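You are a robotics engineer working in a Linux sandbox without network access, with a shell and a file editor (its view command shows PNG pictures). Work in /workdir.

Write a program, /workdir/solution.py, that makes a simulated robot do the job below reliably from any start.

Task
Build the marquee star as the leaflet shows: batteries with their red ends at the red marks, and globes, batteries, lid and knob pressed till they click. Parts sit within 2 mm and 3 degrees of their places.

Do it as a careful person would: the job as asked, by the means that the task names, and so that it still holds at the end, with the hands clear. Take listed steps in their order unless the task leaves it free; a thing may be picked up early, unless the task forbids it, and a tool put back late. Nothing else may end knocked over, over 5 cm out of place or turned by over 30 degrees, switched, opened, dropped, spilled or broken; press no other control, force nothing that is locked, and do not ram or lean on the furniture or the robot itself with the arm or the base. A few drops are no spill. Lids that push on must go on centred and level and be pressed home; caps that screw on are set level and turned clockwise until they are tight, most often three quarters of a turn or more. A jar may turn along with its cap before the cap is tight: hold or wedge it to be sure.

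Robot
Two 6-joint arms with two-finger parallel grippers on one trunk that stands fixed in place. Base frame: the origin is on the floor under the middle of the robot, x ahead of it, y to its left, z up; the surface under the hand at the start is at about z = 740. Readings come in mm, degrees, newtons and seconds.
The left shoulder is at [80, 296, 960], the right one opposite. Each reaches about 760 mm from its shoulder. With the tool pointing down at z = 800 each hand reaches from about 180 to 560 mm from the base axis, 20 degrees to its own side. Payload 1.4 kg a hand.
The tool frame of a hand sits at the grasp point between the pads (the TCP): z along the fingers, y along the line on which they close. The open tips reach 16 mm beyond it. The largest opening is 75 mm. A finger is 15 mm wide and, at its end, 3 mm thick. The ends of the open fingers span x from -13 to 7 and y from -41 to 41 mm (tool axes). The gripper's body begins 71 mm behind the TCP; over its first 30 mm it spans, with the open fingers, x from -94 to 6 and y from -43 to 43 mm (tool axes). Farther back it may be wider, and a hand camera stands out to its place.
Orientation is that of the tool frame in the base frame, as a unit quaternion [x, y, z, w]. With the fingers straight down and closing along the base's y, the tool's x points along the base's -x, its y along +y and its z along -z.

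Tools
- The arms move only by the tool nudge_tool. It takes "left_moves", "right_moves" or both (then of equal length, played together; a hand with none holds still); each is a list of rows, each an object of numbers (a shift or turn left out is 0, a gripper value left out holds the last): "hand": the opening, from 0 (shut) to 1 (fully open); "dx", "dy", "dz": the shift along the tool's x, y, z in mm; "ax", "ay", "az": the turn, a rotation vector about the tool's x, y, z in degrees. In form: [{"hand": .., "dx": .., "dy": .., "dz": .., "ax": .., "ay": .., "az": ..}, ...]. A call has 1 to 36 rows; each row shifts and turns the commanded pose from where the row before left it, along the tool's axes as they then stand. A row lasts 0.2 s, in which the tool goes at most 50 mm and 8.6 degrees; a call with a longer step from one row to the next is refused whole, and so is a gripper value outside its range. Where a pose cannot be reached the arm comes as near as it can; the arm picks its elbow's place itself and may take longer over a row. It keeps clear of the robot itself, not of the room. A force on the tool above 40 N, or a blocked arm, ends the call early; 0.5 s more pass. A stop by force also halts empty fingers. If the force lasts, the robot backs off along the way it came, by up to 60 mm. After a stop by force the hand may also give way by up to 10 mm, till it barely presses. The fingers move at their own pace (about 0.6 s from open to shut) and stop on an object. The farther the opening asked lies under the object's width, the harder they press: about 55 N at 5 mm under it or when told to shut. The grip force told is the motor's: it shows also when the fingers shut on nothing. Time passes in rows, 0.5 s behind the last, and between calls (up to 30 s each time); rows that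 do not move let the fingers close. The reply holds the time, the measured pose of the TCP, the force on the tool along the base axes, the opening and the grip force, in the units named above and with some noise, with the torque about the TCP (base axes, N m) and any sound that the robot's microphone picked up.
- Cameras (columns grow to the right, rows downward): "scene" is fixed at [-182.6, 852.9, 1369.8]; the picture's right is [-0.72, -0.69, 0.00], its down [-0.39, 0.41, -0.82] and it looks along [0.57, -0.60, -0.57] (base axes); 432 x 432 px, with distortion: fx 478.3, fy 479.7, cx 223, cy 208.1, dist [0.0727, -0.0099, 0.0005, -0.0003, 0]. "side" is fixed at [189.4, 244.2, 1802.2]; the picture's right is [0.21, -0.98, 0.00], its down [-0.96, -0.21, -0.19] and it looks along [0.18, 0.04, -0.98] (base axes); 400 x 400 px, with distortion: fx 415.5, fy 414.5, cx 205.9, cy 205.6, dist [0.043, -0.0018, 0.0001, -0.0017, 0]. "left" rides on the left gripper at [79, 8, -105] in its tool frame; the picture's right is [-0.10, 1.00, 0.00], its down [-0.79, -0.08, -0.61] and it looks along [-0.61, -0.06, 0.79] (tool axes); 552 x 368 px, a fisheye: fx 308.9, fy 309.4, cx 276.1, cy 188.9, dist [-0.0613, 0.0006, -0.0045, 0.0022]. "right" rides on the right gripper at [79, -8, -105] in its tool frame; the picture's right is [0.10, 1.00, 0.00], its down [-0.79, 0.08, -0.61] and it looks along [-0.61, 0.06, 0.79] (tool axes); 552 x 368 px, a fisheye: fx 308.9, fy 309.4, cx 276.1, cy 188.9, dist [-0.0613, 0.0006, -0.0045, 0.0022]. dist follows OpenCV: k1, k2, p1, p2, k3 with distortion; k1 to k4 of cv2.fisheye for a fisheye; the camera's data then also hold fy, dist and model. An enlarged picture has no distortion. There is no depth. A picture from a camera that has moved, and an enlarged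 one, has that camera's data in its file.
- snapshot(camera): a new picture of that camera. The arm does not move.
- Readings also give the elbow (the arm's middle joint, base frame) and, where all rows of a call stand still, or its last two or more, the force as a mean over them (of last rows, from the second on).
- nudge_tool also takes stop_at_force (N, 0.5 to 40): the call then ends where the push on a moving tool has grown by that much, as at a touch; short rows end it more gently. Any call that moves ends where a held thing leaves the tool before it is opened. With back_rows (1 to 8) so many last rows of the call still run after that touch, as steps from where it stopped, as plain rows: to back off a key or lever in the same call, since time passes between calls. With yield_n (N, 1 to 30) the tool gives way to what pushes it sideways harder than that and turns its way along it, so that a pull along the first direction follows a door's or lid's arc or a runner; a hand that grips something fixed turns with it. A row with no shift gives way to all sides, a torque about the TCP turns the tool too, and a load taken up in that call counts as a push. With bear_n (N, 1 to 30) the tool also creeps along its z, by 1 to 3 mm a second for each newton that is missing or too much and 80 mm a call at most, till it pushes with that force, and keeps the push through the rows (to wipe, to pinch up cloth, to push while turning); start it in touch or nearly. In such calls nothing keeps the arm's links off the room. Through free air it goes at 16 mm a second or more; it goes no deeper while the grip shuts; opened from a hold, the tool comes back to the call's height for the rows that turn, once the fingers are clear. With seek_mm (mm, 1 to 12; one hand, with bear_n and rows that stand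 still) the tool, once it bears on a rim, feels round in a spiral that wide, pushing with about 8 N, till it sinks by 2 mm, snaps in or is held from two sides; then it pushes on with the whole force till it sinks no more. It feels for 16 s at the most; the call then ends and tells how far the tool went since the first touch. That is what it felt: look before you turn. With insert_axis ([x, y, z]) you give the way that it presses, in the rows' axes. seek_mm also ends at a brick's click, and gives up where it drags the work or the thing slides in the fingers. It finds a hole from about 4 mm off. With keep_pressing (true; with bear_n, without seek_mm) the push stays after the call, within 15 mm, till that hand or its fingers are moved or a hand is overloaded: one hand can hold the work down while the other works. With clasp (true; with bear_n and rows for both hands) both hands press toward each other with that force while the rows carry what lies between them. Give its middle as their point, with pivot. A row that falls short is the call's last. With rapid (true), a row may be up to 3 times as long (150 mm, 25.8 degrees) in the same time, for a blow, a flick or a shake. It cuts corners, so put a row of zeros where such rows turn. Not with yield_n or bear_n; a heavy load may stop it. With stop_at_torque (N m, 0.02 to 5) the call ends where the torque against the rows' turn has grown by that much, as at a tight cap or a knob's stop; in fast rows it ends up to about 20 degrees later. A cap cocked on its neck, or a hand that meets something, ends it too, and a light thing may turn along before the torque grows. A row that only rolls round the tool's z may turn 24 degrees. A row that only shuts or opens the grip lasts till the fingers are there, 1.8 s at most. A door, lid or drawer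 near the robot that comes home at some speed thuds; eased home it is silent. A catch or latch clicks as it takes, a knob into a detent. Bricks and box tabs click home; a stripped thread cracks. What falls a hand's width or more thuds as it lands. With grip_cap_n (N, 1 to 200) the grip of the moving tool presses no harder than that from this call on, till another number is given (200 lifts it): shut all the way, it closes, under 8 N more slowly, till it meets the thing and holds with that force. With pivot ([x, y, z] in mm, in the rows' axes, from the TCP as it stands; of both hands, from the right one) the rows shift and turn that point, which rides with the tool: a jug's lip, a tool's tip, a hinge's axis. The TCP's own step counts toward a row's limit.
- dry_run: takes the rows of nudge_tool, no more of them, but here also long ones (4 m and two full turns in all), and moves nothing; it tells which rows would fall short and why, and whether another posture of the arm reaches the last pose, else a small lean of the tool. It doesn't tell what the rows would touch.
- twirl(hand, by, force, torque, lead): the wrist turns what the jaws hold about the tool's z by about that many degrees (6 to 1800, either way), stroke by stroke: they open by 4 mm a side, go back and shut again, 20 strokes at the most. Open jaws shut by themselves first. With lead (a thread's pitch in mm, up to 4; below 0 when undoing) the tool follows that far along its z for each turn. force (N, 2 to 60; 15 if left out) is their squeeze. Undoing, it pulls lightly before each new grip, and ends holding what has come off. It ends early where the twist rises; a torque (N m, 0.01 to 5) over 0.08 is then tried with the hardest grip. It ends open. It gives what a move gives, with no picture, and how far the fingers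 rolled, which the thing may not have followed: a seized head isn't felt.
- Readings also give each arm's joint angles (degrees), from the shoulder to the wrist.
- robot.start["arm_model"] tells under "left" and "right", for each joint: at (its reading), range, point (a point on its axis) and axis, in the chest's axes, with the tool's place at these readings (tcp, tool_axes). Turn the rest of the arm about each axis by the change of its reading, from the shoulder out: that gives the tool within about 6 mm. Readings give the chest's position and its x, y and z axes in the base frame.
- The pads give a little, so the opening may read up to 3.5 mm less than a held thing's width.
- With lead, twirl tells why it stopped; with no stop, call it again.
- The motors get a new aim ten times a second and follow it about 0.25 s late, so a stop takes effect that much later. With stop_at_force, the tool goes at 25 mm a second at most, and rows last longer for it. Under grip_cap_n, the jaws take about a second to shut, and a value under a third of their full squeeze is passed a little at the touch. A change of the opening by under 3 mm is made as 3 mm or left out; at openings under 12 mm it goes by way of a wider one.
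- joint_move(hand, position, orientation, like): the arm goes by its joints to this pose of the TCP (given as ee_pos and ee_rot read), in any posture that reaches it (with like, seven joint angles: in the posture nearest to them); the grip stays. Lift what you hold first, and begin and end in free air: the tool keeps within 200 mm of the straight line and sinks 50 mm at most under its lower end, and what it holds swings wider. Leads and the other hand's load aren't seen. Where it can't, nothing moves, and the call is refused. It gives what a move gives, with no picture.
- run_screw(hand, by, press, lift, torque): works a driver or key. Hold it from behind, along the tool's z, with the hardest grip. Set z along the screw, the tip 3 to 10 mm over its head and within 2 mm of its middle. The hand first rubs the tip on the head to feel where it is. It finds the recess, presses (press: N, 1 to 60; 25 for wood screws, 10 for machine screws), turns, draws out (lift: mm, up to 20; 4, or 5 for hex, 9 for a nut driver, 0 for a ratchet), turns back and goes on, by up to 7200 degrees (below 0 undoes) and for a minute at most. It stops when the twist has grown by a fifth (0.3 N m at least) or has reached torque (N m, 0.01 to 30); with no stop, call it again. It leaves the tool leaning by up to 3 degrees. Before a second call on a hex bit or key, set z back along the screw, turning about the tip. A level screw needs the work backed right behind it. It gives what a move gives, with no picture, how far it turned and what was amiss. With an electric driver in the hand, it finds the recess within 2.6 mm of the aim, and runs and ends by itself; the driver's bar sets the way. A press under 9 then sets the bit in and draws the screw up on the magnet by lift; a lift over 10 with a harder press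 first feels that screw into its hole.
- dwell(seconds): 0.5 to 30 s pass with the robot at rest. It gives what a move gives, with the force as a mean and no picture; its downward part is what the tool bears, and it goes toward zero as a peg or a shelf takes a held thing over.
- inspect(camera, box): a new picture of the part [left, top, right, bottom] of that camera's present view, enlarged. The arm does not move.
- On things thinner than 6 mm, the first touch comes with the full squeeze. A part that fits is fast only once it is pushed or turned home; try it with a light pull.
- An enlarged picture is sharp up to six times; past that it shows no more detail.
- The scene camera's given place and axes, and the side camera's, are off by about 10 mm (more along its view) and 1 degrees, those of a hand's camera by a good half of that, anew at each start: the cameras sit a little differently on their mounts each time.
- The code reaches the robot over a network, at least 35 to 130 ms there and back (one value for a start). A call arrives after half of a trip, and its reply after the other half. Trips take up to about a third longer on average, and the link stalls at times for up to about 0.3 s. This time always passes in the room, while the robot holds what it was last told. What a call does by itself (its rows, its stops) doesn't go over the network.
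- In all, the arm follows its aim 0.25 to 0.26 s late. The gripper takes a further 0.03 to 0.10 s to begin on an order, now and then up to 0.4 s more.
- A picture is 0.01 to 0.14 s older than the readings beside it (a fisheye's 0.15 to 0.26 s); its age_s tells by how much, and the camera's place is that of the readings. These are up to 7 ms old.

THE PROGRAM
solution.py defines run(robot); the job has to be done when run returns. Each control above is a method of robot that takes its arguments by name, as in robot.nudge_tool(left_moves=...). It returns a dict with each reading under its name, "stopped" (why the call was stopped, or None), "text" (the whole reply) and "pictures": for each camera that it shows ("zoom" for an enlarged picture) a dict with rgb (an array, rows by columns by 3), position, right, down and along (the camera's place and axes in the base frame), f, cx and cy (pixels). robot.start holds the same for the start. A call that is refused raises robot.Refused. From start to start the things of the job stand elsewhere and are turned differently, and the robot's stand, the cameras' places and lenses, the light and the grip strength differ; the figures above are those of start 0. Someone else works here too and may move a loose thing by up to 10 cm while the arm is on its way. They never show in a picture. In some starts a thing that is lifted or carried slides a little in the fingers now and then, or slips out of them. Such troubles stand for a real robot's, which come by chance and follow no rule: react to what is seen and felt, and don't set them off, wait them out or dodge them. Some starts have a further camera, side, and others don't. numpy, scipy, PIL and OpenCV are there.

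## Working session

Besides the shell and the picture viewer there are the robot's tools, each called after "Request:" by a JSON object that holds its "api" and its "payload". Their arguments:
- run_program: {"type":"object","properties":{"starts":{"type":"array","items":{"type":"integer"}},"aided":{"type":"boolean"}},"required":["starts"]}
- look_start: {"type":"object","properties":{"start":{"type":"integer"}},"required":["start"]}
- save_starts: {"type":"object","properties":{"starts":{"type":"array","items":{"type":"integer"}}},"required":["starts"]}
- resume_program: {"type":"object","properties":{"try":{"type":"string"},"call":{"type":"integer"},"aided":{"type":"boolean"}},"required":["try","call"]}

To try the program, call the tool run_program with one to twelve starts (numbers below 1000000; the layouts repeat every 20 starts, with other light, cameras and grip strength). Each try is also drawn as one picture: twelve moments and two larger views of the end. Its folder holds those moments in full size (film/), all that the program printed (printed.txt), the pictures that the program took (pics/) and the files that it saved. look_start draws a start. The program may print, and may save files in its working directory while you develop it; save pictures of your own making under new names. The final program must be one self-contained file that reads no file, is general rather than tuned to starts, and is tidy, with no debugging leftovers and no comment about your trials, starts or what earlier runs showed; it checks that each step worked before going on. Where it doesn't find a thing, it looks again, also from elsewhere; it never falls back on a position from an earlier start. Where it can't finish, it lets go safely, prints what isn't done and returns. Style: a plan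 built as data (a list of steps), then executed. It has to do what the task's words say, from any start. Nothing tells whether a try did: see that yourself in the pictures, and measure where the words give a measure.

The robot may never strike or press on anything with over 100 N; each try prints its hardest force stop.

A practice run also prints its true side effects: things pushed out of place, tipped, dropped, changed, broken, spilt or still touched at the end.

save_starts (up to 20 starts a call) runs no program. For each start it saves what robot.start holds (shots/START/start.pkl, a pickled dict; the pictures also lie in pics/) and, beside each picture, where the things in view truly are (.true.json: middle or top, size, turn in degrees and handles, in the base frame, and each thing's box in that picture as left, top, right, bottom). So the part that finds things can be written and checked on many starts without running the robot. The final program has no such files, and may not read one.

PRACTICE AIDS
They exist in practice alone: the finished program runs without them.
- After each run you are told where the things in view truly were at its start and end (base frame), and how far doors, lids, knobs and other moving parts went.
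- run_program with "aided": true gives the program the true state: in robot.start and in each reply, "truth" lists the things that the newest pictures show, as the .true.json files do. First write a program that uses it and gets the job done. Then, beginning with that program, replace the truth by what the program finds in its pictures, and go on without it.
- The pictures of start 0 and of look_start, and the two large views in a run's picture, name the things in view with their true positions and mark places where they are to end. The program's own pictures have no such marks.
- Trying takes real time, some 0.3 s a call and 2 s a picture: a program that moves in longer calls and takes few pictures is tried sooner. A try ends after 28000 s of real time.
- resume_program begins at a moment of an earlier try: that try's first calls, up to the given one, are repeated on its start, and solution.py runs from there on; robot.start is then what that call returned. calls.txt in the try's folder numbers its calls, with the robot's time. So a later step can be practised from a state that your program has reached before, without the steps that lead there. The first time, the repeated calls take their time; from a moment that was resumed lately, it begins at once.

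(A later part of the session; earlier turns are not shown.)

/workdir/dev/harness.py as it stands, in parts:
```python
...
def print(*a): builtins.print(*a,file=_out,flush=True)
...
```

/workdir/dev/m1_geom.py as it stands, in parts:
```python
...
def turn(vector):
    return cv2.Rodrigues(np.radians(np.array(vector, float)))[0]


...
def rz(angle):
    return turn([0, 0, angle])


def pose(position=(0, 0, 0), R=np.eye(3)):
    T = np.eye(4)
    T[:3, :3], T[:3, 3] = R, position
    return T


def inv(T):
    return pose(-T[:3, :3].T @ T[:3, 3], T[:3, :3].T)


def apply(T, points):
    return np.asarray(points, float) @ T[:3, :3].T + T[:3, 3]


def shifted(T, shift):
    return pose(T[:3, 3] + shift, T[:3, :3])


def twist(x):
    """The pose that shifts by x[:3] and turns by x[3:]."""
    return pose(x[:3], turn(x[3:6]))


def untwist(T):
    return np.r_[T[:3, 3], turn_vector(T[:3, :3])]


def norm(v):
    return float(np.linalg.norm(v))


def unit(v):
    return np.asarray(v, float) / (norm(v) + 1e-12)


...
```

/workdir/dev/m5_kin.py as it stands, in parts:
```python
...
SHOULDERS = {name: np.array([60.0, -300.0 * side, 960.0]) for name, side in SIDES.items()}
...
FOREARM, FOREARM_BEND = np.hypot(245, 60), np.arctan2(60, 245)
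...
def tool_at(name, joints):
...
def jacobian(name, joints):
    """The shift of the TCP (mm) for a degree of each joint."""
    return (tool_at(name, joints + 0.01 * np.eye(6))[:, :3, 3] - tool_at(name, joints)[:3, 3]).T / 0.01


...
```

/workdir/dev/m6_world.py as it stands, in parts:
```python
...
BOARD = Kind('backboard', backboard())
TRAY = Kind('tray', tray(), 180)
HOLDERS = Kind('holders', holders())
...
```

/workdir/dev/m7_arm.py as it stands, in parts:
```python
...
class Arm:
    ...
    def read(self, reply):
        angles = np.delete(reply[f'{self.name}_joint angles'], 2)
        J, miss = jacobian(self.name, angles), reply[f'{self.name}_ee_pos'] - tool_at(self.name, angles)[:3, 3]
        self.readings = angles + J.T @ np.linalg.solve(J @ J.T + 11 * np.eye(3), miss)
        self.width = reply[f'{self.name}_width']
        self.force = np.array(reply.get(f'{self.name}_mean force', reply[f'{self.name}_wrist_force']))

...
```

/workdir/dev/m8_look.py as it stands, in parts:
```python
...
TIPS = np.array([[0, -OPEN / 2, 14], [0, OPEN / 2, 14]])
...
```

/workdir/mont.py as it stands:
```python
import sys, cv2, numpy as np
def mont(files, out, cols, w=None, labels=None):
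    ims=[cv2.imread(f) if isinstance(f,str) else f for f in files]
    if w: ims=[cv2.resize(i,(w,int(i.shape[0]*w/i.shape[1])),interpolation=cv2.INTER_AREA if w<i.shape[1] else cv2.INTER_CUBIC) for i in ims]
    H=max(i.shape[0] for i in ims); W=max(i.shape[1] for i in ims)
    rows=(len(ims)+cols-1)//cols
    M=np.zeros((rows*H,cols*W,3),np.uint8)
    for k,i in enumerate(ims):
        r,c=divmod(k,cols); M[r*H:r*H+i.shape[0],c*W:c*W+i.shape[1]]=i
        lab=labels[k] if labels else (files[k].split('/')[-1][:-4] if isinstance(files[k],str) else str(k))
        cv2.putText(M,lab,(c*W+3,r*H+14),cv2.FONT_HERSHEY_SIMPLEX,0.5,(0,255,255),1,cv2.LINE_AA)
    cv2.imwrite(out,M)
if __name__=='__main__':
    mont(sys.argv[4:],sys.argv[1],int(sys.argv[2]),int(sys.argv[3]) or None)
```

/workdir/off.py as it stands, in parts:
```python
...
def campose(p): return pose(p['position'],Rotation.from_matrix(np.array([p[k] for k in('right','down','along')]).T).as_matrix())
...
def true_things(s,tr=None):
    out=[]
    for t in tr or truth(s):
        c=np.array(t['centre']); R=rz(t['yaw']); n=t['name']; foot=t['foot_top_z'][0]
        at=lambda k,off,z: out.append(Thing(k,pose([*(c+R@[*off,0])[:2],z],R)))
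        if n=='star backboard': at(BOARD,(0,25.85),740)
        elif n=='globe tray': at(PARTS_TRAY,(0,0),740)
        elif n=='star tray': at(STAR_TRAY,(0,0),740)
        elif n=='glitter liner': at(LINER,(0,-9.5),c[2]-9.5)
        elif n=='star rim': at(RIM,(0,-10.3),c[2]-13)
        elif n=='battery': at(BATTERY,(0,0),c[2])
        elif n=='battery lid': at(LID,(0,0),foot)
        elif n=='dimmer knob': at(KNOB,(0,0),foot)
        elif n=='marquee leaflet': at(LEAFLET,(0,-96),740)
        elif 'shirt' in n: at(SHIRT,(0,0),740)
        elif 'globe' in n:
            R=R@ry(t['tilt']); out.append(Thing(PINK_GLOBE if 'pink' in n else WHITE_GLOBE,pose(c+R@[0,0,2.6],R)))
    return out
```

```bash
cd /workdir && ls runs/012_start5 | head -30; python3 - <<'E'
import pickle
L=pickle.load(open('runs/012_start5/log.pkl','rb'))
for e in L[:8]: print(e[0], str(e[1])[:200], str(e[2])[:1500]); print()
E
cat shots/5/pics/000_scene.true.json | head -60
```

```text
calls.txt
f001.jpg
f002.jpg
f003.jpg
f004.jpg
f005.jpg
f006.jpg
f007.jpg
f008.jpg
f009.jpg
f010.jpg
f011.jpg
f012.jpg
f013.jpg
f014.jpg
f015.jpg
f016.jpg
f017.jpg
f018.jpg
f019.jpg
f020.jpg
f021.jpg
f022.jpg
f023.jpg
f024.jpg
f025.jpg
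f026.jpg
f027.jpg
f028.jpg
f029.jpg
snapshot {'camera': 'left'} {'stopped': None, 'text': 'taken', 'taken': '', 'pictures': {'left': {'position': array([ 246.2,   85.7, 1060.4]), 'right': array([ 0.1   ,  0.9949, -0.0077]), 'down': array([ 0.7826, -0.0739,  0.618 ]), 'along': array([ 0.6143, -0.0678, -0.7861]), 'f': 308.9, 'cx': 276.1, 'cy': 188.9, 'fy': 309.4, 'dist': array([-0.0613,  0.0006, -0.0045,  0.0022]), 'model': 'fisheye', 'age_s': 0.253}}}

inspect {'camera': 'left', 'box': [217, 0, 417, 200]} {'stopped': None, 'text': '2.10 times; it has an f, cx and cy of its own', '2.10 times; it has an f, cx and cy of its own': '', 'pictures': {'zoom': {'position': array([ 246.2,   85.7, 1060.4]), 'right': array([ 0.0999,  0.995 , -0.0077]), 'down': array([ 0.7826, -0.0737,  0.6181]), 'along': array([ 0.6144, -0.0679, -0.786 ]), 'f': 647.2, 'cx': 153.9, 'cy': 526.3, 'age_s': 0.249}}}

fit {'n': 1, 'text': 'confirm backboard True share 0.99 length 1322 at [388.38 116.88 746.64]', 'camera': array([[ 1.00330501e-01,  7.82733868e-01,  6.14216153e-01,
         2.46100000e+02],
       [ 9.94 None

nudge_tool {'right_moves': [{'dx': -17.17006343884475, 'dy': -40.37366320515875, 'dz': 2.284671049822805, 'ax': -0.08753479466544345, 'ay': -0.0528483857471767, 'az': 6.10815344942169, 'hand': 1.0}, {'dx': -14.7 {'stopped': None, 'text': "time_s: 4.2\nleft_ee_pos: [326.3, 76.3, 957.2]\nleft_ee_rot: [0.001, 1.0, -0.003, 0.004]\nleft_wrist_force: [-0.1, 0.9, 0.1]\nleft_mean force: [-0.13, 0.32, 0.08]\nleft_wrist_torque: [0.02, 0.01, 0.01]\nleft_width: 75.1\nleft_grip_force: 0.0\nleft_joint angles: [35.8, 24.1, 0.0, 80.4, 74.9, 89.9, 35.7]\nleft_elbow: [163.8, 225.2, 1200.9]\nright_ee_pos: [200.4, -504.5, 958.2]\nright_ee_rot: [0.463, 0.886, -0.005, -0.002]\nright_wrist_force: [-0.6, 0.0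, 0.1]\nright_mean force: [-0.46, 0.21, 0.28]\nright_wrist_torque: [-0.02, 0.02, -0.02]\nright_width: 75.1\nright_grip_force: 0.1\nright_joint angles: [-55.1, 4.6, 0.0, 104.8, 70.6, 90.6, 0.1]\nright_elbow: [84.0, -333.9, 1223.1]\nright joints allow a turn about the tool's z of: [120.0, -120.0]\nchest position: [0.0, 0.1, 960.1]\nchest axes: [[1.0, 0.0, 0.0], [0.0, 1.0, 0.0], [0.0, 0.0, 1.0]]", 'time_s': 4.2, 'left_ee_pos': [326.3, 76.3, 957.2], 'left_ee_rot': [0.001, 1.0, -0.003, 0.004], 'left_wrist_force': [-0.1, 0.9, 0.1], 'left_mean force': [-0.13, 0.32, 0.08], 'left_wrist_torque': [0.02, 0.01, 0.01], 'left_width': 75.1, 'left_grip_force': 0.0, 'left_joint angles': [35.8, 24.1, 0.0, 80.4, 74.9, 89.9, 35.7], 'left_elbow': [163.8, 225.2, 1200.9], 'right_ee_pos': [200.4, -504.5, 958.2], 'right_ee_rot': [0.463, 0.886, -0.005, -0.002], 'right_wrist_force': [-0.6, 0.0, 0.1], 'right_mean force': [-0.46, 0.21, 0.28], 'right_wrist_torque': [-0.02, 0.02, -0.02], 'right_width': 75.1, 'right_grip_force': 0.1, 'r

nudge_tool {'left_moves': [{'dx': -9.253499514012105, 'dy': 10.023374783906561, 'dz': 10.16424331212204, 'ax': 1.1458171214782429, 'ay': -0.2826975385030055, 'az': 7.183537856294245, 'hand': 1.0}, {'dx': -8.2108 {'stopped': None, 'text': "time_s: 8.3\nleft_ee_pos: [416.8, 169.2, 850.2]\nleft_ee_rot: [0.535, 0.841, -0.046, 0.072]\nleft_wrist_force: [-0.6, 0.0, 1.4]\nleft_mean force: [-0.06, 0.29, 1.09]\nleft_wrist_torque: [0.01, 0.04, -0.05]\nleft_width: 75.1\nleft_grip_force: 0.0\nleft_joint angles: [21.7, 29.0, 0.0, 97.1, 46.7, 83.3, -42.8]\nleft_elbow: [198.0, 245.1, 1191.1]\nright_ee_pos: [200.5, -504.4, 958.2]\nright_ee_rot: [0.463, 0.886, -0.005, -0.002]\nright_wrist_force: [-0.5, -0.2, 0.3]\nright_mean force: [-0.05, 0.31, -0.13]\nright_wrist_torque: [-0.04, 0.04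, -0.04]\nright_width: 75.1\nright_grip_force: 0.0\nright_joint angles: [-55.1, 4.6, 0.0, 104.8, 70.6, 90.6, 0.1]\nright_elbow: [84.0, -333.9, 1223.1]\nleft joints allow a turn about the tool's z of: [70.0, -170.0]\nchest position: [0.0, 0.1, 960.1]\nchest axes: [[1.0, 0.0, 0.0], [0.0, 1.0, 0.0], [0.0, 0.0, 1.0]]", 'time_s': 8.3, 'left_ee_pos': [416.8, 169.2, 850.2], 'left_ee_rot': [0.535, 0.841, -0.046, 0.072], 'left_wrist_force': [-0.6, 0.0, 1.4], 'left_mean force': [-0.06, 0.29, 1.09], 'left_wrist_torque': [0.01, 0.04, -0.05], 'left_width': 75.1, 'left_grip_force': 0.0, 'left_joint angles': [21.7, 29.0, 0.0, 97.1, 46.7, 83.3, -42.8], 'left_elbow': [198.0, 245.1, 1191.1], 'right_ee_pos': [200.5, -504.4, 958.2], 'right_ee_rot': [0.463, 0.886, -0.005, -0.002], 'right_wrist_force': [-0.5, -0.2, 0.3], 'right_mean force': [-0.05, 0.31, -0.13], 'right_wrist_torque': [-0.04, 0.04, -0.04], 'right_width': 75.1, 'right_grip_for

inspect {'camera': 'left', 'box': [24, 0, 374, 350]} {'stopped': None, 'text': '0.85 times; it has an f, cx and cy of its own', '0.85 times; it has an f, cx and cy of its own': '', 'pictures': {'zoom': {'position': array([382.9, 260.1, 939. ]), 'right': array([0.9425, 0.334 , 0.0157]), 'down': array([ 0.2145, -0.64  ,  0.7378]), 'along': array([ 0.2565, -0.692 , -0.6748]), 'f': 262.4, 'cx': 432.5, 'cy': 312.0, 'age_s': 0.24}}}

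fit {'n': 2, 'text': 'board from left: share 0.96 length 1355 off [-6.08  0.02  2.7   3.71 -0.64  0.09]', 'camera': array([[ 9.42622694e-01,  2.13993810e-01,  2.56259842e-01,
         3.83714937e+02],
    None

nudge_tool {'left_moves': [{'dx': -2.0716246891949766, 'dy': 2.09313957949513, 'dz': -5.366292873107454, 'ax': -0.23248646192938538, 'ay': -0.769494216816398, 'az': 0.18269578858510416, 'hand': 1.0}, {'dx': 4.20 {'stopped': None, 'text': "time_s: 14.6\nleft_ee_pos: [249.5, 146.5, 851.2]\nleft_ee_rot: [-0.419, 0.903, 0.012, 0.096]\nleft_wrist_force: [1.1, -0.1, 1.3]\nleft_mean force: [0.3, 0.25, 0.71]\nleft_wrist_torque: [-0.03, 0.04, 0.0]\nleft_width: 75.1\nleft_grip_force: 0.0\nleft_joint angles: [35.9, -1.8, 0.0, 135.9, 41.7, 100.3, 85.3]\nleft_elbow: [70.1, 293.1, 1224.1]\nright_ee_pos: [200.5, -504.5, 958.2]\nright_ee_rot: [0.463, 0.886, -0.005, -0.002]\nright_wrist_force: [-0.3, 0.0, 0.3]\nright_mean force: [0.07, 0.28, -0.04]\nright_wrist_torque: [-0.04, 0.03, 0.03]\nright_width: 75.1\nright_grip_force: 0.1\nright_joint angles: [-55.1, 4.6, 0.0, 104.8, 70.6, 90.6, 0.1]\nright_elbow: [84.0, -333.9, 1223.1]\nleft joints allow a turn about the tool's z of: [220.0, -30.0]\nchest position: [0.0, 0.1, 960.1]\nchest axes: [[1.0, 0.0, 0.0], [0.0, 1.0, 0.0], [0.0, 0.0, 1.0]]", 'time_s': 14.6, 'left_ee_pos': [249.5, 146.5, 851.2], 'left_ee_rot': [-0.419, 0.903, 0.012, 0.096], 'left_wrist_force': [1.1, -0.1, 1.3], 'left_mean force': [0.3, 0.25, 0.71], 'left_wrist_torque': [-0.03, 0.04, 0.0], 'left_width': 75.1, 'left_grip_force': 0.0, 'left_joint angles': [35.9, -1.8, 0.0, 135.9, 41.7, 100.3, 85.3], 'left_elbow': [70.1, 293.1, 1224.1], 'right_ee_pos': [200.5, -504.5, 958.2], 'right_ee_rot': [0.463, 0.886, -0.005, -0.002], 'right_wrist_force': [-0.3, 0.0, 0.3], 'right_mean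 force': [0.07, 0.28, -0.04], 'right_wrist_torque': [-0.04, 0.03, 0.03], 'right_width': 75.1, 'right_grip_force': 0.1, 

{"time_s": 0.0, "things": [{"name": "star backboard", "centre": [353.0, 127.0, 751.0], "size": [206.0, 268.0, 22.0], "yaw": -89.0, "tilt": 0, "foot_top_z": [740.0, 762.0], "box": [169, 136, 265, 205]}, {"name": "glitter liner", "centre": [380.0, 448.0, 775.0], "size": [189.0, 180.0, 19.0], "yaw": -87.0, "tilt": 0, "foot_top_z": [766.0, 785.0], "box": [256, 80, 317, 122]}, {"name": "star rim", "centre": [381.0, 448.0, 759.0], "size": [205.0, 195.0, 26.0], "yaw": -87.0, "tilt": 0, "foot_top_z": [746.0, 772.0], "box": [252, 77, 321, 130]}, {"name": "white globe", "centre": [482.0, -61.0, 759.0], "size": [25.0, 24.0, 30.0], "yaw": -147.0, "tilt": 97, "foot_top_z": [745.0, 772.0], "box": [217, 232, 227, 246]}, {"name": "pink globe", "centre": [561.0, -174.0, 752.0], "size": [25.0, 24.0, 30.0], "yaw": 2.0, "tilt": 90, "foot_top_z": [737.0, 767.0], "box": [216, 286, 230, 300]}, {"name": "white globe", "centre": [512.0, -393.0, 752.0], "size": [25.0, 24.0, 30.0], "yaw": 83.0, "tilt": 90, "foot_top_z": [735.0, 769.0], "box": [130, 360, 147, 377]}, {"name": "white globe", "centre": [404.0, -137.0, 758.0], "size": [25.0, 24.0, 30.0], "yaw": -161.0, "tilt": 90, "foot_top_z": [746.0, 770.0], "box": [171, 238, 182, 252]}, {"name": "pink globe", "centre": [446.0, -203.0, 758.0], "size": [25.0, 24.0, 30.0], "yaw": 99.0, "tilt": 90, "foot_top_z": [744.0, 773.0], "box": [165, 268, 180, 282]}, {"name": "battery", "centre": [296.0, -85.0, 760.0], "size": [50.0, 14.0, 14.0], "yaw": -90.0, "tilt": 9, "foot_top_z": [752.0, 768.0], "box": [147, 199, 164, 216]}, {"name": "battery", "centre": [340.0, -85.0, 760.0], "size": [50.0, 14.0, 14.0], "yaw": -90.0, "tilt": 9, "foot_top_z":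 [752.0, 768.0], "box": [160, 207, 178, 225]}, {"name": "battery", "centre": [384.0, -85.0, 760.0], "size": [50.0, 14.0, 14.0], "yaw": -90.0, "tilt": 9, "foot_top_z": [752.0, 768.0], "box": [175, 216, 191, 234]}, {"name": "battery lid", "centre": [317.0, -200.0, 755.0], "size": [70.0, 57.0, 18.0], "yaw": -90.0, "tilt": 0, "foot_top_z": [746.0, 764.0], "box": [111, 230, 150, 265]}, {"name": "dimmer knob", "centre": [381.0, -243.0, 754.0], "size": [18.0, 18.0, 16.0], "yaw": -116.0, "tilt": 0, "foot_top_z": [746.0, 762.0], "box": [134, 269, 144, 279]}, {"name": "globe tray", "centre": [395.0, -145.0, 749.0], "size": [260.0, 280.0, 18.0], "yaw": -90.0, "tilt": 0, "foot_top_z": [740.0, 758.0], "box": [88, 185, 251, 327]}, {"name": "marquee leaflet", "centre": [693.0, 136.0, 873.0], "size": [420.0, 193.0, 265.0], "yaw": -98.0, "tilt": 0, "foot_top_z": [740.0, 1005.0], "box": [254, 110, 449, 317]}, {"name": "star tray", "centre": [376.0, 447.0, 753.0], "size": [260.0, 280.0, 26.0], "yaw": -87.0, "tilt": 0, "foot_top_z": [740.0, 766.0], "box": [233, 67, 349, 152]}]}
```

```bash
cd /workdir && python3 - <<'E'
import re
s=open('off.py').read()
s=s.replace("at(PARTS_TRAY,(0,0),740)","at(TRAY,(0,0),740); at(HOLDERS,(0,0),740)").replace("at(STAR_TRAY,(0,0),740)","at(TRAY,(0,0),740)")
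s+='''
def read_joints(name,reply):
    angles = np.delete(reply[f'{name}_joint angles'], 2)
    J, miss = jacobian(name, angles), reply[f'{name}_ee_pos'] - tool_at(name, angles)[:3, 3]
    return angles + J.T @ np.linalg.solve(J @ J.T + 11 * np.eye(3), miss)
'''
open('off.py','w').write(s)
E
cat > ca.py <<'E'
exec(open('off.py').read())
def sightings(run,s):
    L=pickle.load(open(f'runs/{run}_start{s}/log.pkl','rb')); st=pickle.load(open(f'shots/{s}/start.pkl','rb'))
    last=st; out={'left':[],'right':[]}; tips={'left':[],'right':[]}; other={'left':[],'right':[]}; cam=None
    for name,kw,r in L:
        if name=='nudge_tool': last=r
        elif name in('inspect','snapshot'): cam=kw['camera']
        elif name=='fit':
            q=read_joints(cam,last); seen=inv(kw['camera'])@kw['place']; t=kw['text']
            sh=float(t.split('share ')[1].split()[0])
            if t.startswith('board from') and sh>0.7 or t.startswith('confirm backboard True'): out[cam].append((q,seen,sh,kw['n']))
            elif t.startswith('fingertips') and sh>0.8: tips[cam].append(apply(seen,TIPS))
            elif t.startswith('confirm') and 'True' in t: other[cam].append((q,seen,t))
    mounts={h:inv(tool_at(h,read_joints(h,st)))@campose(st['pictures'][h]) for h in out}
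    return out,tips,mounts,other
if __name__=='__main__':
  for s in (0,3,5,16):
    out,tips,mounts,other=sightings('012',s); B=[t for t in true_things(s) if t.kind is BOARD][0].place
    mid=pose([0,-40,0])
    for h in out:
        def res(x,raw=False):
            back=inv(B@pose([*x[:2],0],rz(x[2]))@mid); m=mounts[h]@twist(x[9:15])
            e=np.array([untwist(back@tool_at(h,q+x[3:9])@m@seen@mid) for q,seen,_,_ in out[h]])
            if raw: return e
            return np.r_[(e/[.8,.8,.8,.3,.3,.2]).ravel(),x[:3]/[.5,.5,.3],x[3:15]/[3,1,1,3,2,2.5,5,5,7,.6,.6,.6],*[(apply(m,t)-TIPS).ravel()/.4 for t in tips[h]]]
        r=least_squares(res,np.zeros(15)); print(s,h,r.x,'cost %.0f'%r.cost)
        for e,(q,_,sh,n) in zip(res(r.x,True),out[h]): print('    ',n,e,q.round(0),sh)
E
python3 ca.py
```

```text
0 left [ 0.16  0.53  0.49 -1.2  -0.57  0.38 -0.41 -1.7   1.89 -3.1  -2.68 -0.7   0.14  0.63  0.01] cost 26
     1 [ 0.57 -0.43 -0.41 -0.16 -0.45  0.01] [ 10.   6. 104.  70.  90.  10.] 0.88
     2 [ 0.78 -0.56 -0.13 -0.29 -0.05 -0.01] [-16.  19. 118.  48.  76.  73.] 0.94
     3 [ 0.38  1.45  0.59 -0.04 -0.87 -0.06] [ 33.  28.  83.  72. 106. -77.] 0.93
     5 [ 0.33 -0.52  0.18 -0.29  0.39  0.03] [ -29.   28.   81.   78.   57. -103.] 0.85
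     7 [ 0.83 -0.6  -0.87 -0.14 -0.09 -0.04] [  3.  -1. 135.  45.  82. -89.] 0.87
     8 [-2.35  0.94 -0.03 -0.24 -0.15  0.27] [ 10.   2. 137.  20. 120.  47.] 0.84
     9 [-0.13  1.07  0.73 -0.09 -0.47 -0.01] [ 18.  24.  83.  73. 102.  86.] 0.85
0 right [-0.29  0.26  0.4   0.53 -0.04  0.6  -1.24  1.7  -0.35  5.19  0.65  8.08  0.27  0.54 -0.17] cost 33
     10 [-0.53 -2.96 -0.51 -0.58  0.22  0.16] [50. 48. 69. 65. 75. 79.] 0.91
     11 [-1.05 -0.68 -1.27 -0.24 -0.13  0.05] [ 54.  24.  87.  46.  62. -45.] 0.81
     13 [ 0.06  3.21  0.85 -0.42  0.12 -0.19] [ 66.  25.  85.  47. 115.  46.] 0.84
     15 [ 0.25  0.26  0.33 -0.27 -0.06  0.07] [ 61.  44.  52.  78.  82. -43.] 0.79
     17 [-0.02  0.7   0.66 -0.42  0.12 -0.  ] [58. 43. 53. 77. 95. 44.] 0.91
     19 [ 0.55  0.15  0.25 -0.37  0.25  0.12] [58. 44. 71. 65. 98. 89.] 0.84
3 left [-1.5  -3.15 -0.04 -1.21  2.14 -2.36  4.11  1.   -0.06 -5.41  2.08 -3.79 -0.04  0.61 -0.16] cost 133
     1 [-0.99 -1.22  0.47 -0.05 -0.15  0.08] [34. 21. 85. 74. 90. 34.] 0.94
     2 [ 0.01 -4.94 -2.49 -0.18 -0.21 -0.17] [ 48.  48.  71.  73.  99. -36.] 0.91
     3 [-4.91 -1.82 -0.8   0.04 -0.01 -0.07] [  4.  19. 117.  44.  74.  73.] 0.98
     5 [ 4.11 -0.39  3.02  0.56 -0.23  0.15] [ 42.  13. 119.  37.  83. -43.] 0.89
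     7 [-0.26 -1.3  -2.16  0.14 -0.3   0.02] [38. 44. 72. 60. 99. 87.] 0.88
     9 [ 0.86 -0.24  2.95  0.1  -0.19  0.03] [ 37.   7. 105.  64.  99.  87.] 0.88
     10 [-2.66  1.83 -0.22  0.61 -0.18  0.11] [ 22.  24.  83.  69.  79. -88.] 0.93
3 right [ 1.43 -2.08 -1.24 -2.84  1.7  -1.74  4.87 -1.62 -0.89 -3.09  0.18  7.25  0.36  0.54 -0.41] cost 102
     11 [ 2.72 -0.25 -1.39  0.19  0.12 -0.1 ] [40. 44. 53. 74. 90. -0.] 0.91
     12 [ 2.19  2.41  3.59  0.46 -0.38 -0.13] [ 41.   2. 114.  23.  92.   0.] 0.88
     14 [ 2.75 -1.57  0.28  0.32  0.93 -0.13] [29. 33. 95. 49. 77. 78.] 0.97
     16 [-1.74 -1.69 -0.55 -0.17  0.13 -0.19] [ 67.  25.  86.  41. 117.  45.] 0.91
     17 [ 1.   -0.31 -0.01  0.52  0.1  -0.08] [ 44.  24.  83.  67.  82. -88.] 0.92
     18 [-3.15 -3.84 -1.92  0.15  0.19 -0.08] [ 63.  28.  97.  42.  84. -43.] 0.8
5 left [-1.12 -2.95  1.06 -1.98  1.18 -1.17  3.25 -1.37 -1.3  -3.13  1.69  5.58  0.54 -0.11  0.37] cost 89
     1 [-0.06 -1.18 -0.13 -0.14 -0.41  0.18] [36. 24. 80. 75. 90. 36.] 0.99
     2 [-2.08 -0.29 -2.05  0.4  -0.01  0.08] [ 22.  29.  97.  47.  83. -43.] 0.96
     3 [ 1.25 -1.36  2.16  0.09 -0.3   0.01] [ 36.  -2. 136.  42. 100.  85.] 0.96
     5 [-0.79  0.12 -2.39  0.27 -0.48  0.01] [ 38.  44.  72.  60. 102.  89.] 0.92
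     7 [ 2.23 -2.59  3.65  0.19  0.17  0.15] [ 60.  -3. 120.  65. 105. -68.] 0.98
     8 [-3.3  -1.14  0.53  0.39 -0.34  0.05] [  4.  11. 105.  64.  77.  74.] 0.94
     9 [-0.25 -1.05 -0.79  0.5  -0.11  0.13] [ 51.  48.  70.  62. 106. -78.] 0.97
5 right [-1.24  1.61  1.68  2.05 -1.66  2.82 -5.76  0.65 -0.21 -0.79  3.46  8.74  0.32  0.26 -0.41] cost 106
     10 [-1.45  1.36  1.99 -0.42 -0.32  0.01] [60. 44. 72. 54. 90. -0.] 0.92
     11 [ 1.71  1.1  -1.74 -0.4  -0.07  0.25] [56. 29. 97. 58. 99. 87.] 0.91
     13 [ 2.83  0.74 -1.81 -0.35 -0.64  0.2 ] [ 59.  29.  97.  59.  80. -87.] 0.87
     15 [-2.99 -2.32  0.85 -0.83 -0.45  0.29] [46. 49. 68. 71. 75. 80.] 0.98
     17 [-2.52  0.39 -0.21 -0.73 -0.56  0.07] [ 38.  43.  54.  81.  82. -42.] 0.87
     19 [-0.63  2.94  2.19 -0.35 -0.18  0.06] [56. 43. 53. 82. 96. 44.] 0.98
16 left [-1.16 -4.95  2.02 -2.95  1.69 -1.64  5.24 -0.5   2.8  -1.93 -3.28 -1.5  -0.03  0.29  0.04] cost 243
     1 [-1.56 -0.95  0.99  0.11 -0.07  0.2 ] [29. 13. 95. 71. 89. 29.] 0.97
     2 [-3.67 -4.7   0.11 -0.07 -0.51  0.28] [  8.  18. 119.  55.  82.  32.] 0.94
     3 [-0.79 -1.25 -4.22 -0.15 -0.2   0.21] [ 51.  48.  69.  60. 104. -80.] 0.9
     5 [ 5.79 -5.03  3.02 -0.4   0.07  0.19] [ 61.  -2. 119.  63. 104. -74.] 0.95
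     7 [ 3.77  1.19 -0.69  0.08 -0.04  0.16] [ 58.  24.  82.  68. 101.  83.] 0.75
     9 [-6.39 -1.27  1.24  0.46  0.11  0.06] [  3.   7. 105.  63.  81. -92.] 0.91
     11 [-0.56 -0.56  2.7   0.37  0.15 -0.05] [ 23.  -1. 135.  34.  84. -46.] 0.83
16 right [ 0.15 -0.1  -0.07  0.32  0.8  -0.73  1.36  3.12 -1.05  1.   -4.54 -6.57  0.12 -0.2  -0.34] cost 20
     12 [ 0.18  0.59  0.33  0.03  0.15 -0.07] [60. 44. 53. 73. 90. -0.] 0.86
     13 [-1.92  0.82  1.29 -0.1   0.18 -0.14] [ 59.  25. 109.  10.  87.   2.] 0.75
     15 [ 1.02 -1.6   0.06 -0.37  0.26  0.03] [ 42.  12. 104.  66.  73.  76.] 0.86
     17 [ 0.62 -0.83 -0.83  0.23  0.02  0.06] [ 60.  28.  97.  51.  76. -86.] 0.86
     19 [ 0.64  0.29 -0.89 -0.04  0.5   0.08] [56. 44. 72. 62. 97. 90.] 0.91
     21 [-0.16  0.47 -0.34 -0.11  0.28 -0.02] [56. 29. 96. 46. 94. 45.] 0.73
```

```bash
cd /workdir && ls runs/012_start5 | grep -v "^f0"; cat runs/012_start5/printed.txt | head -30; head -5 runs/012_start5/calls.txt | cut -c1-200
cat > cb.py <<'E'
exec(open('ca.py').read().split("if __name__")[0])
for s in (0,3,5,16):
    out,tips,mounts,other=sightings('012',s); B=[t for t in true_things(s) if t.kind is BOARD][0].place
    mid=pose([0,-40,0])
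    for h in out:
        def res(x,raw=False):
            back=inv(shifted(B,x[:3])@pose(R=turn(x[3:6]))@mid); m=mounts[h]@twist(x[12:18])
            e=np.array([untwist(back@tool_at(h,q+x[6:12])@m@seen@mid) for q,seen,_,_ in out[h]])
            if raw: return e
            return np.r_[(e/[.8,.8,.8,.3,.3,.2]).ravel(),x[:6]/[50,50,50,2,2,5],x[6:18]/[.01,1,1,3,2,2.5,5,5,7,.6,.6,.6],*[(apply(m,t)-TIPS).ravel()/.4 for t in tips[h]]]
        r=least_squares(res,np.zeros(18)); x=r.x; d=(B[:3,3]-SHOULDERS[h])[:2]; u=unit(d)
        print(s,h,x,'cost %.0f'%r.cost,'radial %.1f tang %.1f (%.2f deg)'%(x[:2]@u,x[:2]@[-u[1],u[0]],np.degrees(x[:2]@[-u[1],u[0]]/norm(d))))
E
python3 cb.py
```

```text
calls.txt
film
film.png
log.pkl
out.txt
pics
printed.txt
solution.py
state.pkl
1 0.1 s snapshot
2 0.8 s inspect
3 4.2 s nudge_tool
4 8.3 s nudge_tool
5 8.4 s inspect
0 left [ 0.51 -9.76 -6.05 -0.92 -0.45 -0.58 -0.    0.97 -0.4  -0.4  -1.88  1.95 -3.1  -2.61 -0.69  0.17  0.65 -0.05] cost 12 radial 0.8 tang -9.7 (-1.36 deg)
0 right [ 6.17  4.37 15.56 -0.42  1.6  -0.12  0.   -0.99 -0.02 -1.11  0.98 -0.32  5.48  0.82  8.12  0.38  0.39 -0.15] cost 13 radial 7.1 tang -2.6 (-0.20 deg)
3 left [-19.16  -2.14   1.47  -0.42  -0.38  -0.58  -0.     0.21  -0.02   4.16   0.52   0.5   -5.26   2.08  -3.86  -0.13   0.59  -0.29] cost 19 radial -16.4 tang -10.1 (-1.21 deg)
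3 right [-28.76   8.25   1.77  -0.32  -0.27   0.38  -0.     0.12  -0.34   5.83  -1.59   0.    -2.49   0.03   7.24   0.23   0.21  -0.37] cost 15 radial -15.7 tang 25.5 (2.49 deg)
5 left [-15.99  -7.1    0.64  -0.01  -0.41  -0.17  -0.     0.05   0.35   3.04  -1.73  -0.82  -3.47   1.23   5.37   0.3    0.09   0.3 ] cost 8 radial -10.7 tang -13.9 (-2.19 deg)
5 right [20.99  5.89 -0.57 -0.72  0.82  0.66  0.    0.73 -0.76 -5.3  -0.32 -0.8  -1.07  3.45  8.87  0.25  0.44 -0.53] cost 15 radial 17.3 tang -13.3 (-1.43 deg)
16 left [-23.14  -7.19   5.28  -0.27  -0.1    0.76  -0.    -0.33  -0.1    6.    -0.71   4.43  -1.88  -3.12  -1.91   0.01   0.24   0.08] cost 14 radial -17.4 tang -16.9 (-3.29 deg)
16 right [ 0.97  3.52 11.02 -0.02  1.67 -0.4   0.   -0.73 -0.16  1.01  2.28 -1.05  1.42 -4.44 -6.53  0.17 -0.38 -0.36] cost 11 radial 3.5 tang 0.9 (0.09 deg)
```

```bash
cd /workdir && cat > cb.py <<'E'
exec(open('ca.py').read().split("if __name__")[0])
for s in (0,3,5,16):
    out,tips,mounts,other=sightings('012',s); B=[t for t in true_things(s) if t.kind is BOARD][0].place
    st=pickle.load(open(f'shots/{s}/start.pkl','rb'))
    mid=pose([0,-40,0])
    for h in out:
        def res(x,raw=False):
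            back=inv(B@pose(R=rz(x[3]))@mid); m=mounts[h]@twist(x[10:16])
            e=np.array([untwist(back@pose(x[:3])@tool_at(h,q+x[4:10])@m@seen@mid) for q,seen,_,_ in out[h]])
            if raw: return e
            return np.r_[(e/[.8,.8,.8,.3,.3,.2]).ravel(),x[:4]/[50,50,50,.3],x[4:16]/[1,1,1,4,3,3,5,5,7,.6,.6,.6],*[(apply(m,t)-TIPS).ravel()/.4 for t in tips[h]]]
        r=least_squares(res,np.zeros(16)); x=r.x; q0=read_joints(h,st)
        e=lambda q:tool_at(h,q+x[4:10])[:3,3]+x[:3]-tool_at(h,q)[:3,3]
        print(s,h,x[:10],'cost %.0f'%r.cost,'start err',e(q0),q0.round(0),'nominal',e(np.array([0,15,95,70,90,0.])))
E
python3 cb.py
```

```text
0 left [-1.67  5.07 -0.15 -0.05 -0.54 -0.37  0.09 -0.35 -1.71  1.99] cost 22 start err [-0.9   0.77  1.21] [ 10.   6. 104.  70.  90.  10.] nominal [-0.44  1.33  1.18]
0 right [-7.42  1.59 -2.47  0.01 -0.06  0.23 -0.22 -0.86  1.75 -0.5 ] cost 28 start err [-0.33  0.62 -4.15] [45. 19. 88. 73. 90. 45.] nominal [-2.85 -4.17 -3.35]
3 left [15.79 -2.66 -2.57 -0.05 -0.53  0.16 -0.08  4.15  0.82  0.53] cost 24 start err [ 4.87 10.7  -0.42] [34. 21. 85. 74. 90. 34.] nominal [-1.14  1.87  0.81]
3 right [25.42 -6.11 -5.55  0.03 -0.38 -0.38 -0.23  5.84 -1.56 -0.02] cost 15 start err [  2.84 -11.77   2.83] [20. 19. 87. 73. 89. 20.] nominal [ 2.28 -3.41  2.63]
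5 left [15.28  5.07 -0.1  -0.01 -0.18  0.31  0.17  3.18 -1.54 -0.8 ] cost 10 start err [ 1.99 11.07  0.56] [36. 24. 80. 75. 90. 36.] nominal [1.15 2.11 0.76]
5 right [-26.06   1.07   0.57   0.04  -0.36   0.51  -0.41  -5.21   0.51  -0.61] cost 24 start err [-3.13  8.3  -3.15] [26.  8. 97. 76. 90. 26.] nominal [-2.29 -2.87 -3.46]
16 left [24.4   9.9  -6.13  0.07  0.72 -0.51 -0.08  6.04 -0.61  4.51] cost 15 start err [ 0.1  14.26  1.64] [29. 13. 95. 71. 89. 29.] nominal [-0.18  1.3   2.36]
16 right [ 0.97  0.97  2.66 -0.03  0.37  0.9  -0.33  1.    3.14 -1.08] cost 18 start err [ 0.91 -7.49 -0.8 ] [21. 21. 85. 74. 90. 21.] nominal [-1.78 -7.11  0.68]
```

```bash
cd /workdir && cat > cc.py <<'E'
exec(open('ca.py').read().split("if __name__")[0])
D=[]
for s in (0,3,5,16):
    out,tips,mounts,other=sightings('012',s); TT=true_things(s); B=[t for t in TT if t.kind is BOARD][0].place
    for h in out:
        ob=[]
        for q,seen,t in other[h]:
            nm=t[8:].split(' True')[0]
            if nm in('knob','lid','battery','pink globe','white globe','liner'):
                at=(tool_at(h,q)@mounts[h]@seen)[:3,3]
                c=[x for x in TT if x.kind.name.split()[-1]==nm.split()[-1]]; x=min(c,key=lambda x:norm(x.position-at))
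                ob.append((q,seen[:3,3],x.position,nm))
        D.append((s,h,out[h],tips[h],mounts[h],B,ob))
mid=pose([0,-40,0])
def sag(q,g):
    r=np.radians(q); f=r[1]+r[2]-FOREARM_BEND; p=r[1]+r[2]+r[3]-np.pi
    t4=-np.sin(p)+0.25*np.cos(p)*0; t3=np.sin(f); t2=np.sin(r[1])
    return np.array([0,g[0]*t2+g[1]*t3,g[2]*t3+g[3]*t4,g[4]*t4,0,0])
def res(X,raw=False,W=1):
    R=[]; g=X[:5]; qn=X[5:11]; RR=[]
    for (s,h,out,tips,mount,B,ob),x in zip(D,X[11:].reshape(-1,16)):
        t=tool_at(h,qn)[:3,3]-tool_at(h,qn+x[4:10]+sag(qn,g))[:3,3]+x[:3]
        back=inv(B@pose(R=rz(x[3]))@mid); m=mount@twist(x[10:16]); T=lambda q:pose(t)@tool_at(h,q+x[4:10]+sag(q,g))@m
        e=np.array([untwist(back@T(q)@seen@mid) for q,seen,_,_ in out])
        o=np.array([(lambda p:(p/p[2]-v/v[2])[:2]*p[2])(apply(inv(T(q)),w)) for q,v,w,_ in ob]).reshape(-1,2)
        RR.append((e,o))
        R+=[(e/[.8,.8,.8,.3,.3,.2]).ravel(),o.ravel()/1.2,x[:4]/[W,W,W,.3],x[4:16]/[1,1,1,4,3,3,5,5,7,.6,.6,.6],*[(apply(m,t)-TIPS).ravel()/.4 for t in tips]]
    if raw: return RR
    return np.concatenate(R+[g/3,(qn-[0,15,95,70,90,0])/30])
X=np.r_[np.zeros(5),0,15,95,70,90,0,np.zeros(16*8)]
r=least_squares(lambda X:res(X,W=2),X,loss='soft_l1',f_scale=2,x_scale='jac',max_nfev=25); X=r.x
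print(r.cost,len(r.fun),'sag',X[:5],'nominal',X[5:11],tool_at('left',X[5:11])[:3,3])
for d,x,(e,o) in zip(D,X[11:].reshape(-1,16),res(X,True)):
    print(d[0],d[1],x[:10],'rms',np.sqrt((e**2).mean(0)))
    print('      ',' '.join(f'{nm[:3]}({a:.1f},{b:.1f})' for (a,b),(_,_,_,nm) in zip(o,d[6])))
E
time python3 cc.py
```

```text
228.28281673046465 633 sag [ 0.57 -0.15  0.78  0.32  0.82] nominal [-1.57 11.98 87.23 75.34 95.49 12.33] [366.   314.94 994.82]
0 left [-0.68  1.3   0.82 -0.3  -0.16 -1.02  0.05 -0.46 -1.78  2.24] rms [1.2  0.69 0.36 0.2  0.53 0.07]
       lin(-4.0,-0.4) bat(-1.0,1.1) bat(-1.2,1.0) pin(0.7,-1.2) pin(-5.3,-0.4) whi(-1.7,0.6) whi(-4.1,-1.8) kno(-0.2,0.7) bat(-1.5,1.9) lid(0.4,3.3) whi(0.1,0.8)
0 right [-0.66 -4.38 -0.34  0.02  0.13  0.39 -0.97 -1.33  1.77 -0.46] rms [0.69 1.64 0.68 0.24 0.21 0.14]
       
3 left [-0.38  0.81 -0.53 -0.31  0.12 -0.38 -0.48  4.17  0.85  0.9 ] rms [0.82 0.64 0.58 0.2  0.19 0.1 ]
       lin(2.5,0.7) bat(0.1,-0.1) bat(-0.1,0.1) bat(-0.1,0.3) lid(-0.8,0.2) pin(1.1,-1.0) pin(-4.6,1.1) whi(-2.0,-2.4) kno(-0.2,0.0)
3 right [ 0.07  0.48  1.14 -0.2  -0.41 -0.8  -0.14  5.19 -1.25  0.14] rms [1.11 0.97 0.69 0.11 0.26 0.04]
       whi(-0.3,-4.0) whi(2.4,-5.7)
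5 left [-0.62  0.24 -1.04  0.16 -0.35 -0.67  0.11  3.22 -1.68 -0.79] rms [0.63 0.68 0.41 0.14 0.36 0.07]
       lin(-3.1,0.6) bat(-0.2,1.7) whi(-5.1,0.4) bat(0.1,1.5) pin(1.3,-2.4)
5 right [ 2.02  0.08 -0.85  0.55  0.61 -0.44 -0.57 -4.91  0.56 -0.25] rms [0.85 1.31 0.75 0.28 0.14 0.11]
       bat(3.7,0.8) lid(1.3,0.2) whi(-0.6,0.3) whi(-1.4,4.2) kno(-0.0,0.8)
16 left [-1.04 -0.09 -0.53  0.53  0.33 -0.85  0.02  5.42 -0.57  4.54] rms [0.46 0.72 0.39 0.06 0.14 0.1 ]
       bat(0.3,1.2) bat(0.9,0.4) bat(0.3,0.8) lid(0.2,0.8) pin(1.1,-1.9) pin(-3.2,2.4) kno(0.2,-0.0) lin(-3.9,-0.3)
16 right [-0.55 -0.42  0.84  0.41  0.78 -0.35 -0.03  1.38  2.88 -1.12] rms [0.49 1.1  0.62 0.39 0.1  0.05]
       whi(-0.2,1.6) whi(0.7,-0.8) whi(2.8,2.1)
real	0m21.910s
user	0m23.772s
sys	0m0.073s
```

```bash
cd /workdir && for s in 0 3 5 16; do echo == $s; grep -E "confirm|look from" runs/012_start$s/out.txt | grep -E "tray|shirt|rim|liner|look|globe" | cut -c12-130 | sed 's/confirm //; s/share //; s/length //' ; done | cut -c1-100 | awk 'NR<=130'
```

```text
== 0
 look from left [440.52 301.65 943.14] for ['leaflet']
 look from left [440.2  301.15 938.76] for ['leaflet']
 look from left [440.53 298.45 940.29] for ['tray', 'liner', 'rim', 'battery', 'lid', 'pink globe', 
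 tray True 0.77 1178 at [427.02  -0.12 721.41] [f021]
 liner True 0.84 686 at [433.3  578.05 769.94] [f022]
 rim True 0.92 766 at [434.25 579.72 743.88] [f023]
 pink globe True 1.00 89 at [459.99  11.29 767.14] [f029]
 pink globe True 0.99 88 at [513.57  57.12 767.47] [f030]
 white globe True 1.00 85 at [473.94  63.01 772.59] [f031]
 white globe True 0.86 89 at [502.78 133.88 767.2 ] [f032]
 white globe False 0.64 77 at [564.51 -65.28 756.74] [f033]
 white globe False 0.27 57 at [547.62 284.55 754.24] [f034]
 look from left [406.21  13.49 853.4 ] for ['tray', 'battery', 'lid', 'white globe']
 white globe False 0.67 89 at [555.19 -67.42 768.49] [f038]
 white globe True 1.00 59 at [472.33  45.51 773.67] [f039]
 look from left [419.4  430.94 844.97] for ['tray']
 tray False 0.78 683 at [438.68 581.22 740.66] [f040]
 tray False 0.52 825 at [490.77 591.43 734.82] [f041]
 look from left [479.16 146.32 855.22] for ['tray']
 look from left [411.28 585.5  852.59] for ['tray']
 look from right [ 439.22 -300.59  854.9 ] for ['tray']
 look from right [405.3   -8.5  852.38] for ['tray']
 look from left [482.53 455.28 939.54] for ['tray']
 tray True 0.74 1042 at [457.02 581.48 744.57] [f042]
 look from left [488.04 145.37 855.23] for ['shirt']
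== 3
 look from left [481.16 146.32 942.93] for ['leaflet']
 look from left [409.7   10.6  943.73] for ['tray', 'liner', 'rim', 'battery', 'lid', 'pink globe', 
 tray True 0.87 1409 at [ 477.39 -196.92  734.53] [f020]
 tray True 0.80 1282 at [460.53 373.65 733.45] [f021]
 liner True 0.83 567 at [454.84 367.92 771.11] [f022]
 rim False 0.98 276 at [468.2  384.26 742.83] [f023]
 pink globe True 1.00 87 at [ 565.7  -158.93  768.01] [f028]
 pink globe True 0.96 85 at [ 501.24 -196.48  768.52] [f029]
 white globe True 0.97 92 at [ 529.95 -100.08  768.8 ] [f030]
 look from left [441.74 298.15 856.15] for ['rim', 'white globe']
 white globe False 0.50 86 at [830.91 336.6  756.87] [f032]
 white globe False 0.53 47 at [328.52  63.13 748.67] [f033]
 look from right [ 441.04 -299.82  851.89] for ['rim', 'white globe']
 white globe True 0.99 90 at [ 581.07 -118.42  765.87] [f034]
 white globe True 0.96 61 at [ 565.22 -172.55  764.39] [f035]
 look from right [404.12 -11.16 847.81] for ['rim']
 rim False 0.80 230 at [465.15 383.9  743.19] [f036]
 look from left [350.26 548.1  852.54] for ['rim']
 rim False 0.90 257 at [459.91 386.59 743.18] [f037]
 look from right [ 414.6  -432.08  943.21] for ['rim']
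 look from left [481.61 145.6  852.08] for ['rim']
 look from right [ 484.95 -150.22  850.93] for ['rim']
 look from left [513.14 304.75 854.93] for ['rim']
 look from left [234.8  153.36 850.09] for ['rim']
== 5
 look from left [439.59 300.45 941.38] for ['leaflet']
 look from left [418.36 172.72 850.68] for ['tray', 'liner', 'rim', 'battery', 'lid', 'pink globe', 
 tray True 0.78 962 at [ 408.43 -128.68  732.6 ] [f021]
 liner True 0.76 313 at [343.64 462.76 768.82] [f022]
 rim True 0.97 537 at [344.98 464.32 743.01] [f023]
 white globe True 1.00 91 at [481.59 -25.32 764.67] [f025]
 look from right [ 339.28 -199.65  852.18] for ['tray', 'battery', 'lid', 'pink globe', 'white globe
 pink globe False 0.66 32 at [240.33 126.04 757.32] [f029]
 pink globe False 0.19 48 at [254.65 128.95 754.11] [f030]
 pink globe False 0.34 59 at [ 444.28 -185.82  761.97] [f031]
 white globe False 0.31 77 at [229.7   70.52 753.03] [f032]
 white globe True 0.97 91 at [ 405.61 -121.78  760.46] [f033]
 white globe True 0.92 87 at [ 520.98 -361.91  755.14] [f034]
 look from left [414.82 426.55 940.4 ] for ['tray', 'battery', 'pink globe']
 look from left [403.81   9.26 853.17] for ['tray', 'battery', 'pink globe']
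 pink globe True 0.90 90 at [ 576.46 -143.19  754.82] [f038]
 look from right [ 437.04 -298.39  853.32] for ['tray', 'pink globe']
 look from left [401.78 590.8  852.56] for ['tray', 'pink globe']
 look from left [417.92 171.24 935.49] for ['tray', 'pink globe']
 tray False 0.54 969 at [354.01 466.73 736.28] [f039]
 look from right [ 483.46 -450.01  850.29] for ['tray', 'pink globe']
 look from right [348.88 -52.82 936.99] for ['tray', 'pink globe']
 look from left [238.72 449.17 942.11] for ['tray', 'pink globe']
 look from right [ 507.11 -299.5   854.58] for ['shirt']
 shirt False 0.45 375 at [ 599.73 -504.88  733.  ] [f040]
 look from right [ 483.13 -143.76  854.9 ] for ['shirt']
 shirt False 0.48 314 at [ 620.52 -454.43  740.13] [f041]
 shirt False 0.40 381 at [ 600.54 -438.28  738.94] [f042]
== 16
 look from left [417.19 171.83 941.15] for ['leaflet']
 look from left [296.32 110.   854.38] for ['tray', 'liner', 'rim', 'battery', 'lid', 'pink globe', 
 tray False 0.65 914 at [308.65 475.11 728.5 ] [f023]
 pink globe True 0.87 91 at [ 362.47 -105.72  760.55] [f028]
 pink globe True 0.92 88 at [ 433.96 -115.62  759.4 ] [f029]
 white globe False 0.67 76 at [369.92 -82.99 748.03] [f030]
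 white globe False 0.35 79 at [ 397.66 -224.64  755.84] [f031]
 white globe False 0.24 79 at [ 564.8  -370.94  752.44] [f032]
 look from right [ 419.03 -169.16  856.53] for ['tray', 'liner', 'rim', 'white globe']
 tray False 0.84 561 at [ 315.54 -102.61  736.12] [f034]
 white globe True 0.98 80 at [357.42 -74.33 770.49] [f035]
 white globe False 0.63 92 at [388.46 -12.37 751.35] [f036]
 white globe True 0.96 92 at [ 392.88 -222.09  766.43] [f037]
 look from left [344.63 403.28 850.95] for ['tray', 'liner', 'rim', 'white globe']
 tray False 0.50 606 at [368.39 459.92 741.5 ] [f038]
 tray False 0.38 914 at [258.2  472.24 737.03] [f039]
 tray False 0.40 843 at [194.   478.97 736.11] [f040]
 liner True 0.88 706 at [291.46 468.07 774.02] [f041]
 rim False 0.64 788 at [291.57 469.53 747.11] [f042]
 white globe False 0.27 79 at [409.72 813.05 755.15] [f043]
 white globe False 0.21 78 at [323.58 249.58 758.68] [f044]
 look from right [ 274.13 -377.38  850.57] for ['tray', 'rim', 'white globe']
 tray False 0.58 671 at [305.09 -94.87 742.5 ] [f045]
 white globe False 0.50 64 at [316.38  90.49 754.19] [f046]
 white globe False 0.50 57 at [317.04  91.05 753.29] [f047]
 white globe True 0.94 69 at [379.4  -22.23 756.84] [f048]
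 look from left [359.59 300.15 853.51] for ['tray', 'rim']
 tray False 0.79 535 at [300.11 465.84 737.58] [f049]
 look from right [403.34 -13.14 852.43] for ['tray', 'rim']
 tray False 0.72 849 at [323.27 -99.75 743.95] [f050]
 look from left [347.12 544.96 852.28] for ['tray', 'rim']
 tray True 0.78 927 at [301.5  470.01 739.54] [f051]
 rim True 0.92 599 at [292.4  469.88 746.3 ] [f052]
 look from right [ 441.96 -301.1   853.41] for ['tray']
 look from left [285.61 690.38 852.22] for ['tray']
 look from left [482.95 144.08 854.4 ] for ['tray']
 look from right [ 288.28 -107.14  851.25] for ['shirt']
 shirt False 0.43 493 at [ 507.5  -408.27  737.15] [f053]
 look from right [ 288.43 -107.19  851.25] for ['shirt']
 shirt False 0.43 488 at [ 507.63 -408.94  737.25] [f054]
 look from right [ 288.51 -107.19  851.18] for ['shirt']
 shirt False 0.47 492 at [ 507.29 -406.83  737.84] [f055]
 look from right [ 288.57 -107.07  850.95] for ['shirt']
 shirt False 0.47 491 at [ 507.96 -407.96  737.07] [f056]
 look from right [352.8  -56.79 850.94] for ['shirt']
 shirt False 0.27 429 at [ 510.82 -465.1   740.61] [f057]
 look from right [ 418.68 -170.75  850.59] for ['shirt']
 shirt False 0.48 390 at [ 529.81 -428.04  739.08] [f058]
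 shirt False 0.52 428 at [ 509.05 -399.09  745.37] [f059]
```

```bash
cd /workdir && python3 mont.py v/a.png 4 480 runs/012_start0/f021.jpg runs/012_start0/f040.jpg runs/012_start16/f051.jpg runs/012_start16/f034.jpg runs/012_start5/f041.jpg runs/012_start16/f055.jpg runs/012_start16/f041.jpg runs/012_start16/f042.jpg runs/012_start3/f035.jpg runs/012_start5/f031.jpg runs/012_start0/f038.jpg runs/012_start3/f023.jpg
```

```text
(no output)
```

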